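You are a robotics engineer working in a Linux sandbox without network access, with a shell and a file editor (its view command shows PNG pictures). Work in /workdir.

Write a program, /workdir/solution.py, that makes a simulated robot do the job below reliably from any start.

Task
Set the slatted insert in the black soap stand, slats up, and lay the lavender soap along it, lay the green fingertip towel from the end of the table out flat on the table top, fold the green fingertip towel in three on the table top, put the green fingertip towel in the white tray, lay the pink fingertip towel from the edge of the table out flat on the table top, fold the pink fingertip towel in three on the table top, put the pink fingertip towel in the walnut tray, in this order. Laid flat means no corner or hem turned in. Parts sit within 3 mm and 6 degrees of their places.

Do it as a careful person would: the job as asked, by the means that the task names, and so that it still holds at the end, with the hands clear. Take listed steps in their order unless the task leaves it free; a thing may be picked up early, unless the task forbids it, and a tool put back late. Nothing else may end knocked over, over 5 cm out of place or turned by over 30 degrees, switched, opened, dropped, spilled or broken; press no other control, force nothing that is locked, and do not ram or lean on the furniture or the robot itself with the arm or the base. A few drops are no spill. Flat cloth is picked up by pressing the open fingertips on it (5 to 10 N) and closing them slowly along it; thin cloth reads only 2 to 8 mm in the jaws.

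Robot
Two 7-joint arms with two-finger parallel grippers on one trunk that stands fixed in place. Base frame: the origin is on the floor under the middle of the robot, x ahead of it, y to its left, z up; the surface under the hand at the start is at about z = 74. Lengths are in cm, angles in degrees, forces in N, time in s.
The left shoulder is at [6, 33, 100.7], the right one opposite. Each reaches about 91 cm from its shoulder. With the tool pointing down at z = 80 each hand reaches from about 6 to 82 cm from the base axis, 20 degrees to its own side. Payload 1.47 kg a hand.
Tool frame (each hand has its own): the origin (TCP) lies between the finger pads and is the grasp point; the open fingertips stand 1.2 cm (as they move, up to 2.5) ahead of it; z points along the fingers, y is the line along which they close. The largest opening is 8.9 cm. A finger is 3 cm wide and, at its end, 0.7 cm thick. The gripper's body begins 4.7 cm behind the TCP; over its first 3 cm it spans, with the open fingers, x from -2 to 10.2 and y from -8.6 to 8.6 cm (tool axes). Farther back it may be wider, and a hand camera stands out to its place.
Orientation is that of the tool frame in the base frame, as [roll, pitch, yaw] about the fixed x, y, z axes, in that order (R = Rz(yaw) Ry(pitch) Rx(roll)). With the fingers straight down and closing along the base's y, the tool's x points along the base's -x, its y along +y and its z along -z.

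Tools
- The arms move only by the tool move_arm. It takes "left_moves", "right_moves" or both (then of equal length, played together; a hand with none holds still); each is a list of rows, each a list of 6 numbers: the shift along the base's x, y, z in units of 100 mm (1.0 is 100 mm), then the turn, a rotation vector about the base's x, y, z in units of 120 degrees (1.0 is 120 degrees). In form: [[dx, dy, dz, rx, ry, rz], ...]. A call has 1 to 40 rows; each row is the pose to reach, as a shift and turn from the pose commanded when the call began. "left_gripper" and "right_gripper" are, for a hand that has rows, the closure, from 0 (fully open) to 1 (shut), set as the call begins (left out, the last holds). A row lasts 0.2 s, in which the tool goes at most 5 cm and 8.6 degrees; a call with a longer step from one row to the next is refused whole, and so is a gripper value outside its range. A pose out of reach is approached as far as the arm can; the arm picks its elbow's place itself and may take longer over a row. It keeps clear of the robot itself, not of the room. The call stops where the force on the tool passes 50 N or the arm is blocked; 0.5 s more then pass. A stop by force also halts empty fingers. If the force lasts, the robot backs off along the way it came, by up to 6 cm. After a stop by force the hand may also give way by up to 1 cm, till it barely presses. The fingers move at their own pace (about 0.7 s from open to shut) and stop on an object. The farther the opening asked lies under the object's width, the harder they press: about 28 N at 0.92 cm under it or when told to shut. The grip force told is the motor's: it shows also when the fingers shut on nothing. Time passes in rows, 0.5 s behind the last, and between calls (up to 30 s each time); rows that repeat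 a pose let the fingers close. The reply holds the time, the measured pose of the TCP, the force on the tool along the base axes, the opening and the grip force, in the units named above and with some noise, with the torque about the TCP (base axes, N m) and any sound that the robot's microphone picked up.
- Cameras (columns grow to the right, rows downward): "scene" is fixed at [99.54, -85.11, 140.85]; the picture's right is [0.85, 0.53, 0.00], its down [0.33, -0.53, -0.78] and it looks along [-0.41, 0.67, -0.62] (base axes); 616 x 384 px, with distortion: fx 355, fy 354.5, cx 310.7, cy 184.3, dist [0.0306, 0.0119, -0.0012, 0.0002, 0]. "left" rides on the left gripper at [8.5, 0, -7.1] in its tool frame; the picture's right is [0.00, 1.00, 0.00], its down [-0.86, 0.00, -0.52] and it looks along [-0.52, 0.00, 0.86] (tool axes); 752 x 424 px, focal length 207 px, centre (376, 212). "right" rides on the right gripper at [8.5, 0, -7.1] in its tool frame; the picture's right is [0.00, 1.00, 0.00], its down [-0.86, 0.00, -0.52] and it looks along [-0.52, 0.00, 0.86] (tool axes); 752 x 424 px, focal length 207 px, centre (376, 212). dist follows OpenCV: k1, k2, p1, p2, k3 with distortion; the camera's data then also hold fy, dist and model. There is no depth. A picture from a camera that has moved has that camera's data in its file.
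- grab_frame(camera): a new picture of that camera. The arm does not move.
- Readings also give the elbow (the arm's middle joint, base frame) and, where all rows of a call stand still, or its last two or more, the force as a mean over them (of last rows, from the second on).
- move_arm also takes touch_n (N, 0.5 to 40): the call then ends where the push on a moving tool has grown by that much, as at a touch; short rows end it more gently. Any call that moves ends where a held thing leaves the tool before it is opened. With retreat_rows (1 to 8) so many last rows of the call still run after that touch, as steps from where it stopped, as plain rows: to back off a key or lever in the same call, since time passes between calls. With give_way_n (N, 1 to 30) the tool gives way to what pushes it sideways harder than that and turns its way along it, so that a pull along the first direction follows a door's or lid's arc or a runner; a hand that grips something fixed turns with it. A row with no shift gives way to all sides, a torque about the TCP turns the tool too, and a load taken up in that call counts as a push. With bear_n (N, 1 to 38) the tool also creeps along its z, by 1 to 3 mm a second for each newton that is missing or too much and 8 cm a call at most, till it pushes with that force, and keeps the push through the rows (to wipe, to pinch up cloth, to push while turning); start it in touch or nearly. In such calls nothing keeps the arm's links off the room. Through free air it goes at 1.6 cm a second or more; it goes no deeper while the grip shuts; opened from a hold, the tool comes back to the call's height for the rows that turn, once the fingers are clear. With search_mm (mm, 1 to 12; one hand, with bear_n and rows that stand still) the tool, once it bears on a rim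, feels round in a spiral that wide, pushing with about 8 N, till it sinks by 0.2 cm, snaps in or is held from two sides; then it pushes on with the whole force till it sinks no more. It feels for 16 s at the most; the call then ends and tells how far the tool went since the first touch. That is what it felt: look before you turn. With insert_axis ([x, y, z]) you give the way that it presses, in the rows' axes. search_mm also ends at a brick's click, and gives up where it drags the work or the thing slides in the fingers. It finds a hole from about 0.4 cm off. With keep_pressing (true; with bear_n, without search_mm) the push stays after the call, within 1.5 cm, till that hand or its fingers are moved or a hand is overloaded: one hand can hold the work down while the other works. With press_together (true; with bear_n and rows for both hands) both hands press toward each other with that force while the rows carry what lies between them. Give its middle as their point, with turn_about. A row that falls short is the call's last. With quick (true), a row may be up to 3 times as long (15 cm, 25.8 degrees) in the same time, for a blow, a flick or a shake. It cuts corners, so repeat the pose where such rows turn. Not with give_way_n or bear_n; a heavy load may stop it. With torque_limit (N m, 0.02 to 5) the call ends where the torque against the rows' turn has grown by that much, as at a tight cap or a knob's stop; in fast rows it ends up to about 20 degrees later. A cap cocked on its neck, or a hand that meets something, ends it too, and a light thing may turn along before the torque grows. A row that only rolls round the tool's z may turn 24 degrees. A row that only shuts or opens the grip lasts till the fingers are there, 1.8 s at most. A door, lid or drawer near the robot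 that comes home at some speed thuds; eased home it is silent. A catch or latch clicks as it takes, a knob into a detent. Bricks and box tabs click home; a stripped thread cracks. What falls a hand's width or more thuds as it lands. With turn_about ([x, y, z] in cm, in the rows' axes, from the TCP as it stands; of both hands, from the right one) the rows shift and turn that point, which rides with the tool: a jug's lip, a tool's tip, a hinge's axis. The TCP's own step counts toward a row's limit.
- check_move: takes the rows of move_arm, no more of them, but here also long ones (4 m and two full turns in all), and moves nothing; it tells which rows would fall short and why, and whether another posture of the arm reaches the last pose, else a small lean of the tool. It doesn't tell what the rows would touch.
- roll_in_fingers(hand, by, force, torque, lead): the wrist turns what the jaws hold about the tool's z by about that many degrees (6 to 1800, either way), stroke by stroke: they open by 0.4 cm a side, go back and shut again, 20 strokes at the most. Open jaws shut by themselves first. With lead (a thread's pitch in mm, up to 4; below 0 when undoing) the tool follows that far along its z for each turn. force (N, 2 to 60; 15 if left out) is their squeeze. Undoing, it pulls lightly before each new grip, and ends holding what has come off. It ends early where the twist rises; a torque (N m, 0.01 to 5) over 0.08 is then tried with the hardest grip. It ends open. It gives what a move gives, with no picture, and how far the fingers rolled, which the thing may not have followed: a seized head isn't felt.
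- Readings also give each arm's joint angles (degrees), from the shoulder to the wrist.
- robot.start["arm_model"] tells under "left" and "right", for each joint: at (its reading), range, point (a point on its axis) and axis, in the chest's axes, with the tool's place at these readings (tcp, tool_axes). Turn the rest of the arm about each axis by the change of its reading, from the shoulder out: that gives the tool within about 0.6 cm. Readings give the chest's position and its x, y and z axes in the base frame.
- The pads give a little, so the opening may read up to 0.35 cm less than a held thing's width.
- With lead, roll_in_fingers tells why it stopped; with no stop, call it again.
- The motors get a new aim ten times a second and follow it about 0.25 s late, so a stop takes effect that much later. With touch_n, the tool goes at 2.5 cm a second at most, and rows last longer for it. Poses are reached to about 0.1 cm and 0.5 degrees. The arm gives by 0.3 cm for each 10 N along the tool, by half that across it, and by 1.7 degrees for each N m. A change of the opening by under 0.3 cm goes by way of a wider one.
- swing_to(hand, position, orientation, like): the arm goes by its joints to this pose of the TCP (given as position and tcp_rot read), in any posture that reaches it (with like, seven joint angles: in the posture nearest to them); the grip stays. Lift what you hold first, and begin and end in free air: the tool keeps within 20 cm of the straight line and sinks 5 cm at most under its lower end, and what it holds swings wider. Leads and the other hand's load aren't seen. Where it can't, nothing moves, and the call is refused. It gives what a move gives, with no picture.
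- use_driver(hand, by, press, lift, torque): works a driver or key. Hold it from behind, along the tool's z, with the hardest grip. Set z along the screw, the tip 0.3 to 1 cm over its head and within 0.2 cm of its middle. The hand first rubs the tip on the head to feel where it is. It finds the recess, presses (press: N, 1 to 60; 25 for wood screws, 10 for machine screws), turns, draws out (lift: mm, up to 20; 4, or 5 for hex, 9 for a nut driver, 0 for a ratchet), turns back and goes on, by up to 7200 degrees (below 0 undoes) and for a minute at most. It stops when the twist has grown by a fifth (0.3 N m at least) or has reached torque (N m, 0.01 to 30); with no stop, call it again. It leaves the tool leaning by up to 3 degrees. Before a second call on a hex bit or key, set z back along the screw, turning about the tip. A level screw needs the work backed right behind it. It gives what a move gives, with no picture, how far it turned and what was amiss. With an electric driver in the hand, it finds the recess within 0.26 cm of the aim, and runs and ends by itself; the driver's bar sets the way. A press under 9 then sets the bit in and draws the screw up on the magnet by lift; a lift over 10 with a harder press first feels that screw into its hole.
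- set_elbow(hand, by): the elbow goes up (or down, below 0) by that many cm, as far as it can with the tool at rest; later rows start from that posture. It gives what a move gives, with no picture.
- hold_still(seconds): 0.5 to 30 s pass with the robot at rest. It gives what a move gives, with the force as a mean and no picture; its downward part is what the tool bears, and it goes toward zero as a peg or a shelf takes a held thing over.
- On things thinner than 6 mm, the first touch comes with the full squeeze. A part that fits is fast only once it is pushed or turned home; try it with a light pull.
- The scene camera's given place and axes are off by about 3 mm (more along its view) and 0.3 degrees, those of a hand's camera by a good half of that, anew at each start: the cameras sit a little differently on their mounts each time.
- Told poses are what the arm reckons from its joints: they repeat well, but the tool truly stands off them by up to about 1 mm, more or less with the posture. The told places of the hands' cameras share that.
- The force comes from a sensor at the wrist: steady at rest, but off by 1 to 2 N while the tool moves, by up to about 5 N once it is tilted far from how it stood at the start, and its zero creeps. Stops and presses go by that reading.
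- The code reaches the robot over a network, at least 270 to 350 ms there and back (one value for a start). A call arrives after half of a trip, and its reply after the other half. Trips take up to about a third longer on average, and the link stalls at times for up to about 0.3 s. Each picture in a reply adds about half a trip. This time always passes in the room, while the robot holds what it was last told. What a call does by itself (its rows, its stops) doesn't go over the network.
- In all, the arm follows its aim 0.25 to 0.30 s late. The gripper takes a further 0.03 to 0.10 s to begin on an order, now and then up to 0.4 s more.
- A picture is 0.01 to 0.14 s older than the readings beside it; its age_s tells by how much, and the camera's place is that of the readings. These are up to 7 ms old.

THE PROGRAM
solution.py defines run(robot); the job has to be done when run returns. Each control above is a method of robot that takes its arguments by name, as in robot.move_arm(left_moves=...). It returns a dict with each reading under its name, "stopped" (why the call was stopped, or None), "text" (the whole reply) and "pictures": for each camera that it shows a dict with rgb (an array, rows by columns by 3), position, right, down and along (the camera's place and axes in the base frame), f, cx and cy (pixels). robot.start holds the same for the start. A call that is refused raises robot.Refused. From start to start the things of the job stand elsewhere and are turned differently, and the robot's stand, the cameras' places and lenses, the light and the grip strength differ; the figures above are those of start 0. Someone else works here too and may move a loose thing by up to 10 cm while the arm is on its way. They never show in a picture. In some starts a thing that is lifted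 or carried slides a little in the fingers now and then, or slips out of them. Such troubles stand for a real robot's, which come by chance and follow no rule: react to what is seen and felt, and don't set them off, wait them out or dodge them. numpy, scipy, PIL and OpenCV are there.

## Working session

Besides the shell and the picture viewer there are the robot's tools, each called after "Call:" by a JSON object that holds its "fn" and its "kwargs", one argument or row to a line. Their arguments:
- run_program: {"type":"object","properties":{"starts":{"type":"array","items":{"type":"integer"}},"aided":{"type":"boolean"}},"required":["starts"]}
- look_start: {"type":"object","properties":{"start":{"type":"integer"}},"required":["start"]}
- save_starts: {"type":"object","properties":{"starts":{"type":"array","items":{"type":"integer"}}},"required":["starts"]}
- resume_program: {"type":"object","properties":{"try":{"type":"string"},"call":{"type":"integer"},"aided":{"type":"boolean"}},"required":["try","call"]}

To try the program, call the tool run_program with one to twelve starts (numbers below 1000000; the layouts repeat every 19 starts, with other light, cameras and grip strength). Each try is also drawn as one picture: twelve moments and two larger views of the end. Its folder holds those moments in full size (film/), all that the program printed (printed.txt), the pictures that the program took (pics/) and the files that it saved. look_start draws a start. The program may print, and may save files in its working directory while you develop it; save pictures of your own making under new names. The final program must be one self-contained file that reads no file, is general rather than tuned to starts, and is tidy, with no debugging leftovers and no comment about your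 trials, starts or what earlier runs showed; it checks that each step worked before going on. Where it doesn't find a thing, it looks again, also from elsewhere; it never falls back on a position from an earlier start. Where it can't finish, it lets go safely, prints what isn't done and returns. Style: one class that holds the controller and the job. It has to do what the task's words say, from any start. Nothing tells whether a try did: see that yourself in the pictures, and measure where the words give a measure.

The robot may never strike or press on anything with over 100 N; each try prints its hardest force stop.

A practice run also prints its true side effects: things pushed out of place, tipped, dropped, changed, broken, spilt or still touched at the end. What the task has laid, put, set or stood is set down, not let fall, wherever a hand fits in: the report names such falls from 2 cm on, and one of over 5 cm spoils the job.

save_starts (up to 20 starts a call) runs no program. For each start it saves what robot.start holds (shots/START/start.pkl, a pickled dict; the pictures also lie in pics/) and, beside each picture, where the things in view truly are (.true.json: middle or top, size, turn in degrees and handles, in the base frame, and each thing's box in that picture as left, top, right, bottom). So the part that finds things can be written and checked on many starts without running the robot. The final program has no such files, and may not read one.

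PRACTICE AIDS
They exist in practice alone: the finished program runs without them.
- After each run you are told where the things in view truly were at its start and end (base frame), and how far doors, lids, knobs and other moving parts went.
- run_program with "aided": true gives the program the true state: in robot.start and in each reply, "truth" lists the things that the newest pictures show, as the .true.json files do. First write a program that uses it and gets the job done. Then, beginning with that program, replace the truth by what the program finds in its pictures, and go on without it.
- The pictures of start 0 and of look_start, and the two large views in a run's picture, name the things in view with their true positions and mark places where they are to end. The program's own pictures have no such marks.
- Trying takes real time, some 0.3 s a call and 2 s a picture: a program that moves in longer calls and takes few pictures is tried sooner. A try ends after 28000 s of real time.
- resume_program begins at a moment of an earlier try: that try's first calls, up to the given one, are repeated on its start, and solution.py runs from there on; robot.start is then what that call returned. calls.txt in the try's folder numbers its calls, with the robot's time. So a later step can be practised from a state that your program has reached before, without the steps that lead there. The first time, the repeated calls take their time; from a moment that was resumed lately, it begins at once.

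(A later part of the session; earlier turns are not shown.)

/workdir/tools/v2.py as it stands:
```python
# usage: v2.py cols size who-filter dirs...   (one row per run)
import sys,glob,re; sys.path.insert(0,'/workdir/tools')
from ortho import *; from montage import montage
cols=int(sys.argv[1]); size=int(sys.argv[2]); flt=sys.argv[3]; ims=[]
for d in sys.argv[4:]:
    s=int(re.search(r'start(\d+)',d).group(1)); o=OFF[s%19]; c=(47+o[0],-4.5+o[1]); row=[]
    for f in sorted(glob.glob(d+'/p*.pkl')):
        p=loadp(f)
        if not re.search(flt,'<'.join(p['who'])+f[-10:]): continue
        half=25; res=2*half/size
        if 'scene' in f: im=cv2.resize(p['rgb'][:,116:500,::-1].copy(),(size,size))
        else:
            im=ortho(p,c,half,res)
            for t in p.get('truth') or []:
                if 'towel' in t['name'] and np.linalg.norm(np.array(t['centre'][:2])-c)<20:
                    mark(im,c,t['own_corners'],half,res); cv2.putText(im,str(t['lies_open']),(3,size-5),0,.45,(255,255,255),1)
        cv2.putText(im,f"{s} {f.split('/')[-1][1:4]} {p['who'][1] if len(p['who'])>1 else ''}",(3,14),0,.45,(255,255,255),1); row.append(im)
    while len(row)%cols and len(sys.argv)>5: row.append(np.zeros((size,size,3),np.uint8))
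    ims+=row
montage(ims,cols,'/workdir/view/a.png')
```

Call:
{"fn": "run_program", "kwargs": {
  "starts": [38,39,40,41,42,43,44,45,46,47],
  "aided": true
}}

```text
start 38: the program ran to its end; ended at 360 s after 147 calls; force stops 0; side effects: none; picture: runs/010_start38/film.png
truly, at the start (base frame, cm): slatted insert middle [81.0, 1.1, 74.8], turned 19.0 degrees; lavender soap middle [64.5, -19.9, 75.1], turned -33.0 degrees; fingertip towel middle [63.7, 25.4, 76.5], its own corners [[68.5, 24.6, 74.3], [63.5, 16.5, 74.3], [56.8, 17.4, 74.3], [71.7, 29.7, 74.3]], 23% lying open; table top top [70.0, -30.5, 74.0], turned -90.0 degrees; tray white top [54.7, -52.9, 74.6], turned -2.0 degrees; fingertip towel middle [40.0, 23.2, 76.0], its own corners [[43.3, 30.8, 74.3], [49.0, 22.9, 74.3], [28.0, 18.2, 74.3], [41.1, 28.5, 76.7]], 34% lying open; tray walnut top [48.0, -33.2, 74.6], turned 2.0 degrees; walnut tray middle [48.0, -33.2, 75.3], turned 2.0 degrees; soap stand middle [67.0, -8.5, 74.9], turned -90.0 degrees
truly, at the end (base frame, cm): slatted insert middle [67.1, -8.4, 75.8], turned 90.0 degrees; lavender soap middle [67.0, -8.3, 77.8], turned 90.0 degrees; fingertip towel middle [45.3, -5.9, 74.3], its own corners [[58.1, 9.1, 74.5], [58.8, -19.8, 74.3], [32.2, -21.0, 74.4], [32.2, 8.6, 74.7]], 100% lying open; table top top [70.0, -30.5, 74.0], turned -90.0 degrees; tray white top [54.7, -52.9, 74.6], turned -2.0 degrees; fingertip towel middle [40.0, 23.2, 76.0], its own corners [[43.3, 30.8, 74.3], [49.0, 22.9, 74.3], [28.0, 18.2, 74.3], [41.1, 28.5, 76.7]], 34% lying open; tray walnut top [48.0, -33.2, 74.6], turned 2.0 degrees; soap stand middle [67.0, -8.5, 74.9], turned -90.0 degrees; walnut tray middle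 [48.0, -33.2, 75.3], turned 2.0 degrees
True 117
True 359

start 39: the program ran to its end; ended at 305 s after 133 calls; force stops 0; side effects: none; picture: runs/010_start39/film.png
truly, at the start (base frame, cm): slatted insert middle [58.0, -18.4, 74.8], turned 95.0 degrees; lavender soap middle [72.3, 10.1, 75.1], turned 106.0 degrees; fingertip towel middle [63.7, 25.3, 76.5], its own corners [[68.6, 24.5, 74.3], [63.5, 16.4, 74.3], [56.8, 17.4, 74.3], [71.7, 29.6, 74.3]], 23% lying open; table top top [70.0, -30.5, 74.0], turned -90.0 degrees; tray white top [51.9, -54.0, 74.6], turned 0.0 degrees; fingertip towel middle [40.0, 23.2, 76.0], its own corners [[43.3, 30.8, 74.3], [49.0, 22.9, 74.3], [28.0, 18.2, 74.3], [41.1, 28.4, 76.7]], 34% lying open; tray walnut top [49.9, -34.3, 74.6], turned -5.0 degrees; white tray middle [51.9, -54.0, 75.3], turned 0.0 degrees; blue pyjama top middle [67.4, -85.0, 76.9], its own corners (two of the hem, then the upper outer ends) [[72.2, -87.0, 74.2], [65.6, -86.4, 74.1], [58.8, -87.0, 74.1], [73.9, -81.2, 74.1]], the middle of its top edge [61.9, -83.5, 76.2], 20% lying open
truly, at the end (base frame, cm): slatted insert middle [67.0, -8.5, 75.8], turned 90.0 degrees; lavender soap middle [67.0, -9.5, 77.8], turned -90.0 degrees; fingertip towel middle [45.2, -5.5, 74.3], its own corners [[32.1, 9.7, 74.4], [32.1, -20.0, 75.2], [58.1, -20.4, 74.3], [58.8, 8.8, 74.8]], 100% lying open; table top top [70.0, -30.5, 74.0], turned -90.0 degrees; tray white top [51.9, -54.0, 74.6], turned 0.0 degrees; fingertip towel middle [40.0, 23.2, 76.0], its own corners [[43.3, 30.8, 74.3], [49.0, 22.9, 74.3], [28.0, 18.2, 74.3], [41.1, 28.4, 76.7]], 34% lying open; tray walnut top [49.9, -34.3, 74.6], turned -5.0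 degrees; soap stand middle [67.0, -8.5, 74.9], turned -90.0 degrees; walnut tray middle [49.9, -34.3, 75.3], turned -5.0 degrees
True 122
True 304

start 40: the program ran to its end; ended at 367 s after 164 calls; force stops 0; side effects: none; picture: runs/010_start40/film.png
truly, at the start (base frame, cm): slatted insert middle [55.8, 15.3, 74.8], turned 2.0 degrees; lavender soap middle [61.6, -9.9, 75.1], turned 27.0 degrees; fingertip towel middle [63.7, 35.3, 76.6], its own corners [[68.6, 34.6, 74.3], [63.5, 26.5, 74.3], [57.0, 27.3, 74.3], [71.7, 39.7, 74.3]], 23% lying open; table top top [70.0, -20.5, 74.0], turned -90.0 degrees; tray white top [51.9, -42.3, 74.6], turned -2.0 degrees; fingertip towel middle [45.8, 35.6, 75.8], its own corners [[48.6, 43.1, 74.3], [54.6, 33.4, 74.2], [33.9, 33.1, 74.3], [46.8, 40.4, 77.2]], 37% lying open; tray walnut top [50.4, -24.0, 74.6], turned -5.0 degrees; walnut tray middle [50.4, -24.0, 75.3], turned -5.0 degrees; soap stand middle [67.0, 1.5, 74.9], turned -90.0 degrees; white tray middle [51.9, -42.3, 75.3], turned -2.0 degrees
truly, at the end (base frame, cm): slatted insert middle [67.1, 1.3, 75.8], turned -90.0 degrees; lavender soap middle [67.1, 1.5, 77.8], turned 90.0 degrees; fingertip towel middle [35.7, -13.1, 76.6], its own corners [[40.8, -12.4, 74.3], [33.4, -15.7, 74.9], [44.6, -11.1, 74.3], [29.3, -18.4, 76.3]], 24% lying open; table top top [70.0, -20.5, 74.0], turned -90.0 degrees; tray white top [51.9, -42.3, 74.6], turned -2.0 degrees; fingertip towel middle [45.8, 35.6, 75.8], its own corners [[48.7, 43.1, 74.3], [55.4, 33.9, 74.3], [33.9, 33.1, 74.3], [46.8, 40.4, 77.2]], 37% lying open; tray walnut top [50.4, -24.0, 74.6], turned -5.0 degrees; walnut tray middle [50.4, -24.0, 75.3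], turned -5.0 degrees; soap stand middle [67.0, 1.5, 74.9], turned -90.0 degrees; white tray middle [51.9, -42.3, 75.3], turned -2.0 degrees
True 73
False 366

start 41: the program ran to its end; ended at 609 s after 291 calls; force stops 0; side effects: none; picture: runs/010_start41/film.png
truly, at the start (base frame, cm): slatted insert middle [79.4, 11.5, 74.8], turned 10.0 degrees; lavender soap middle [70.8, -9.5, 75.1], turned 151.0 degrees; fingertip towel middle [58.7, 30.3, 76.5], its own corners [[63.6, 29.5, 74.3], [58.5, 21.4, 74.3], [51.8, 22.4, 74.3], [66.7, 34.6, 74.3]], 23% lying open; table top top [65.0, -25.5, 74.0], turned -90.0 degrees; tray white top [49.1, -48.5, 74.6], turned -5.0 degrees; fingertip towel middle [35.0, 28.2, 76.0], its own corners [[38.3, 35.8, 74.3], [44.0, 27.9, 74.3], [23.0, 23.2, 74.3], [36.1, 33.4, 76.7]], 34% lying open; tray walnut top [44.9, -28.6, 74.6], turned 1.0 degrees; walnut tray middle [44.9, -28.6, 75.3], turned 1.0 degrees; soap stand middle [62.0, -3.5, 74.9], turned -90.0 degrees
truly, at the end (base frame, cm): slatted insert middle [61.5, -4.5, 75.8], turned 91.0 degrees; lavender soap middle [70.8, -9.5, 75.1], turned 151.0 degrees; fingertip towel middle [45.5, 0.1, 74.7], its own corners [[34.8, 15.8, 74.3], [49.2, 7.0, 74.3], [51.3, -15.1, 74.3], [30.3, -10.2, 74.3]], 79% lying open; table top top [65.0, -25.5, 74.0], turned -90.0 degrees; tray white top [49.1, -48.5, 74.6], turned -5.0 degrees; fingertip towel middle [35.0, 28.2, 76.0], its own corners [[38.3, 35.8, 74.3], [44.0, 27.9, 74.3], [23.0, 23.2, 74.3], [36.1, 33.4, 76.7]], 34% lying open; tray walnut top [44.9, -28.6, 74.6], turned 1.0 degrees; soap stand middle [61.6, -3.5, 74.9], turned -89.0 degrees; walnut tray middle [44.9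, -28.6, 75.3], turned 1.0 degrees
False 288
False 608

start 42: the program ran to its end; ended at 593 s after 228 calls; force stops 0; side effects: none; picture: runs/010_start42/film.png
truly, at the start (base frame, cm): slatted insert middle [50.8, 7.8, 74.8], turned 95.0 degrees; lavender soap middle [73.0, -6.9, 75.1], turned 41.0 degrees; fingertip towel middle [58.7, 30.3, 76.5], its own corners [[63.6, 29.5, 74.3], [58.5, 21.4, 74.3], [51.8, 22.4, 74.3], [66.7, 34.6, 74.3]], 23% lying open; table top top [65.0, -25.5, 74.0], turned -90.0 degrees; tray white top [43.9, -47.4, 74.6], turned 5.0 degrees; fingertip towel middle [35.0, 28.2, 76.0], its own corners [[38.3, 35.8, 74.3], [44.0, 27.9, 74.3], [23.0, 23.2, 74.3], [36.1, 33.4, 76.7]], 34% lying open; tray walnut top [42.4, -28.3, 74.6], turned 3.0 degrees; white tray middle [43.9, -47.4, 75.3], turned 5.0 degrees; blue pyjama top middle [62.4, -80.0, 76.9], its own corners (two of the hem, then the upper outer ends) [[67.2, -82.0, 74.2], [60.6, -81.4, 74.1], [53.8, -82.0, 74.1], [68.9, -76.2, 74.1]], the middle of its top edge [56.9, -78.5, 76.2], 20% lying open; walnut tray middle [42.4, -28.3, 75.3], turned 3.0 degrees
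truly, at the end (base frame, cm): slatted insert middle [62.1, -3.6, 75.8], turned 90.0 degrees; lavender soap middle [62.1, -3.8, 77.8], turned 90.0 degrees; fingertip towel middle [40.9, -0.2, 74.3], its own corners [[26.2, -13.6, 74.3], [55.7, -13.2, 75.0], [55.2, 12.9, 74.3], [26.5, 13.2, 74.5]], 100% lying open; table top top [65.0, -25.5, 74.0], turned -90.0 degrees; tray white top [43.9, -47.4, 74.6], turned 5.0 degrees; fingertip towel middle [35.0, 28.2, 76.0], its own corners [[38.3, 35.8, 74.3], [44.0, 27.9, 74.3], [23.0, 23.2, 74.3], [36.1, 33.4, 76.7]], 34% lying open; tray walnut top [42.4, -28.3, 74.6], turned 3.0 degrees; soap stand middle [62.0, -3.5, 74.9], turned -90.0 degrees; walnut tray middle [42.4, -28.3, 75.3], turned 3.0 degrees
True 67
False 592

start 43: the program ran to its end; ended at 721 s after 280 calls; force stops 0; side effects: none; picture: runs/010_start43/film.png
truly, at the start (base frame, cm): slatted insert middle [61.5, 18.3, 74.8], turned -45.0 degrees; lavender soap middle [76.0, 10.2, 75.1], turned 77.0 degrees; fingertip towel middle [63.7, 35.4, 76.5], its own corners [[68.5, 34.6, 74.3], [63.5, 26.5, 74.3], [56.8, 27.4, 74.3], [71.7, 39.7, 74.3]], 23% lying open; table top top [70.0, -20.5, 74.0], turned -90.0 degrees; tray white top [52.7, -42.6, 74.6], turned 3.0 degrees; fingertip towel middle [40.0, 33.2, 76.0], its own corners [[43.3, 40.8, 74.3], [49.0, 32.9, 74.3], [28.0, 28.2, 74.3], [41.1, 38.5, 76.7]], 34% lying open; tray walnut top [50.4, -22.9, 74.6], turned 7.0 degrees; walnut tray middle [50.4, -22.9, 75.3], turned 7.0 degrees; soap stand middle [67.0, 1.5, 74.9], turned -90.0 degrees; white tray middle [52.7, -42.6, 75.3], turned 3.0 degrees
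truly, at the end (base frame, cm): slatted insert middle [67.1, 1.7, 75.8], turned -90.0 degrees; lavender soap middle [67.1, 1.6, 77.8], turned 90.0 degrees; fingertip towel middle [45.4, 5.4, 74.3], its own corners [[30.0, -7.3, 74.7], [59.7, -8.1, 74.5], [60.2, 18.2, 74.3], [31.7, 19.4, 74.3]], 99% lying open; table top top [70.0, -20.5, 74.0], turned -90.0 degrees; tray white top [52.7, -42.6, 74.6], turned 3.0 degrees; fingertip towel middle [40.0, 33.2, 76.0], its own corners [[43.3, 40.8, 74.3], [49.0, 32.9, 74.3], [28.0, 28.2, 74.3], [41.1, 38.5, 76.8]], 34% lying open; tray walnut top [50.4, -22.9, 74.6], turned 7.0 degrees; soap stand middle [67.0, 1.5, 74.9], turned -90.0 degrees; walnut tray middle [50.4, -22.9, 75.3], turned 7.0 degrees
True 83
False 720

start 44: the program ran to its end; ended at 455 s after 176 calls; force stops 0; side effects: none; picture: runs/010_start44/film.png
truly, at the start (base frame, cm): slatted insert middle [58.6, 11.9, 74.8], turned -173.0 degrees; lavender soap middle [60.3, -15.9, 75.1], turned 179.0 degrees; fingertip towel middle [58.7, 30.4, 76.5], its own corners [[63.5, 29.6, 74.3], [58.5, 21.5, 74.3], [51.8, 22.4, 74.3], [66.7, 34.7, 74.3]], 23% lying open; table top top [65.0, -25.5, 74.0], turned -90.0 degrees; tray white top [47.8, -47.3, 74.6], turned 1.0 degrees; fingertip towel middle [40.1, 32.0, 75.9], its own corners [[41.8, 39.4, 74.3], [49.5, 31.0, 74.3], [27.6, 28.3, 74.3], [40.6, 37.1, 77.5]], 35% lying open; tray walnut top [44.8, -29.6, 74.6], turned -2.0 degrees; walnut tray middle [44.8, -29.6, 75.3], turned -2.0 degrees; soap stand middle [62.0, -3.5, 74.9], turned -90.0 degrees
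truly, at the end (base frame, cm): slatted insert middle [62.0, -3.6, 75.8], turned 90.0 degrees; lavender soap middle [62.0, -3.9, 77.8], turned -89.0 degrees; fingertip towel middle [38.9, -1.1, 74.3], its own corners [[51.9, 13.8, 74.3], [52.0, -15.9, 74.3], [25.8, -15.6, 74.4], [25.8, 13.4, 74.5]], 100% lying open; table top top [65.0, -25.5, 74.0], turned -90.0 degrees; tray white top [47.8, -47.3, 74.6], turned 1.0 degrees; fingertip towel middle [40.1, 32.0, 75.9], its own corners [[41.8, 39.4, 74.3], [49.5, 31.0, 74.3], [27.6, 28.3, 74.3], [40.6, 37.1, 77.5]], 35% lying open; tray walnut top [44.8, -29.6, 74.6], turned -2.0 degrees; soap stand middle [62.0, -3.5, 74.9], turned -90.0 degrees; walnut tray middle [44.8, -29.6, 75.3], turned -2.0 degrees
True 96
True 454

start 45: the program ran to its end; ended at 557 s after 235 calls; force stops 0; side effects: none; picture: runs/010_start45/film.png
truly, at the start (base frame, cm): slatted insert middle [79.6, 5.3, 74.8], turned 53.0 degrees; lavender soap middle [57.4, 2.6, 75.1], turned -6.0 degrees; fingertip towel middle [63.7, 35.3, 76.5], its own corners [[68.6, 34.5, 74.3], [63.5, 26.4, 74.3], [56.8, 27.4, 74.3], [71.7, 39.6, 74.3]], 23% lying open; table top top [70.0, -20.5, 74.0], turned -90.0 degrees; tray white top [47.1, -42.2, 74.6], turned 4.0 degrees; fingertip towel middle [40.0, 33.2, 76.0], its own corners [[43.3, 40.8, 74.3], [49.0, 32.9, 74.3], [28.0, 28.2, 74.3], [41.1, 38.4, 76.7]], 34% lying open; tray walnut top [49.6, -22.2, 74.6], turned -2.0 degrees; walnut tray middle [49.6, -22.2, 75.3], turned -2.0 degrees; soap stand middle [67.0, 1.5, 74.9], turned -90.0 degrees; white tray middle [47.1, -42.2, 75.3], turned 4.0 degrees
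truly, at the end (base frame, cm): slatted insert middle [67.0, 1.4, 75.8], turned -90.0 degrees; lavender soap middle [66.9, 1.3, 77.8], turned -90.0 degrees; fingertip towel middle [44.9, 4.6, 74.3], its own corners [[31.7, -10.2, 74.4], [31.8, 19.6, 74.5], [58.0, 19.3, 74.3], [58.0, -10.0, 74.3]], 100% lying open; table top top [70.0, -20.5, 74.0], turned -90.0 degrees; tray white top [47.1, -42.2, 74.6], turned 4.0 degrees; fingertip towel middle [40.0, 33.2, 76.0], its own corners [[43.3, 40.8, 74.3], [49.0, 32.8, 74.3], [28.0, 28.2, 74.3], [41.1, 38.4, 76.8]], 34% lying open; tray walnut top [49.6, -22.2, 74.6], turned -2.0 degrees; soap stand middle [67.0, 1.5, 74.9], turned -90.0 degrees; walnut tray middle [49.6, -22.2, 75.3], turned -2.0 degrees
True 170
True 556

start 46: the program ran to its end; ended at 658 s after 263 calls; force stops 0; side effects: none; picture: runs/010_start46/film.png
truly, at the start (base frame, cm): slatted insert middle [81.8, 9.1, 74.8], turned -71.0 degrees; lavender soap middle [60.2, 12.8, 75.1], turned 88.0 degrees; fingertip towel middle [63.7, 35.4, 76.5], its own corners [[68.5, 34.6, 74.3], [63.5, 26.5, 74.3], [56.8, 27.4, 74.3], [71.7, 39.7, 74.3]], 23% lying open; table top top [70.0, -20.5, 74.0], turned -90.0 degrees; tray white top [53.1, -43.8, 74.6], turned 0.0 degrees; fingertip towel middle [44.6, 33.1, 75.9], its own corners [[48.1, 40.7, 74.3], [54.2, 32.7, 74.3], [32.6, 30.2, 74.3], [41.7, 46.8, 74.3]], 40% lying open; tray walnut top [51.0, -23.2, 74.6], turned -6.0 degrees; walnut tray middle [51.0, -23.2, 75.3], turned -6.0 degrees
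truly, at the end (base frame, cm): slatted insert middle [67.0, 1.5, 75.8], turned -90.0 degrees; lavender soap middle [67.0, 1.3, 77.8], turned 90.0 degrees; fingertip towel middle [45.3, 5.3, 74.3], its own corners [[58.7, -9.4, 74.3], [59.0, 19.5, 74.8], [32.3, 20.3, 74.3], [32.1, -9.5, 74.8]], 100% lying open; table top top [70.0, -20.5, 74.0], turned -90.0 degrees; tray white top [53.1, -43.8, 74.6], turned 0.0 degrees; fingertip towel middle [44.6, 33.1, 75.9], its own corners [[48.2, 40.7, 74.3], [54.2, 32.6, 74.3], [32.6, 30.2, 74.3], [41.7, 46.8, 74.3]], 40% lying open; tray walnut top [51.0, -23.2, 74.6], turned -6.0 degrees; soap stand middle [67.0, 1.5, 74.9], turned -90.0 degrees; walnut tray middle [51.0, -23.2, 75.3], turned -6.0 degrees
True 94
True 658

start 47: the program ran to its end; ended at 519 s after 189 calls; force stops 0; side effects: none; picture: runs/010_start47/film.png
truly, at the start (base frame, cm): slatted insert middle [63.8, 15.3, 74.8], turned -13.0 degrees; lavender soap middle [71.7, -13.3, 75.1], turned 40.0 degrees; fingertip towel middle [63.7, 35.4, 76.5], its own corners [[68.5, 34.6, 74.3], [63.5, 26.5, 74.3], [56.8, 27.4, 74.3], [71.7, 39.7, 74.3]], 23% lying open; table top top [70.0, -20.5, 74.0], turned -90.0 degrees; tray white top [51.9, -43.9, 74.6], turned 1.0 degrees; fingertip towel middle [40.0, 33.2, 76.0], its own corners [[43.3, 40.8, 74.3], [49.0, 32.9, 74.3], [28.0, 28.2, 74.3], [41.1, 38.5, 76.7]], 34% lying open; tray walnut top [48.5, -24.9, 74.6], turned 0.0 degrees; white tray middle [51.9, -43.9, 75.3], turned 1.0 degrees
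truly, at the end (base frame, cm): slatted insert middle [67.0, 1.6, 75.8], turned -90.0 degrees; lavender soap middle [67.1, 1.4, 77.8], turned 90.0 degrees; fingertip towel middle [45.2, 3.4, 74.4], its own corners [[32.1, -11.4, 74.3], [32.2, 18.5, 74.3], [58.6, 17.8, 74.3], [58.7, -10.6, 74.3]], 96% lying open; table top top [70.0, -20.5, 74.0], turned -90.0 degrees; tray white top [51.9, -43.9, 74.6], turned 1.0 degrees; fingertip towel middle [40.0, 33.2, 76.0], its own corners [[43.3, 40.8, 74.3], [49.0, 32.9, 74.3], [28.0, 28.2, 74.3], [41.1, 38.5, 76.8]], 34% lying open; tray walnut top [48.5, -24.9, 74.6], turned 0.0 degrees; soap stand middle [67.0, 1.5, 74.9], turned -90.0 degrees; walnut tray middle [48.5, -24.9, 75.3], turned 0.0 degrees
True 75
False 518
```

```bash
cd /workdir; python3 tools/v2.py 16 124 'survey' runs/010_start{38,39,40,41,42}; cp view/a.png view/b.png;  python3 tools/v2.py 16 124 'survey' runs/010_start{43,44,45,46,47}
```

```text
(no output)
```

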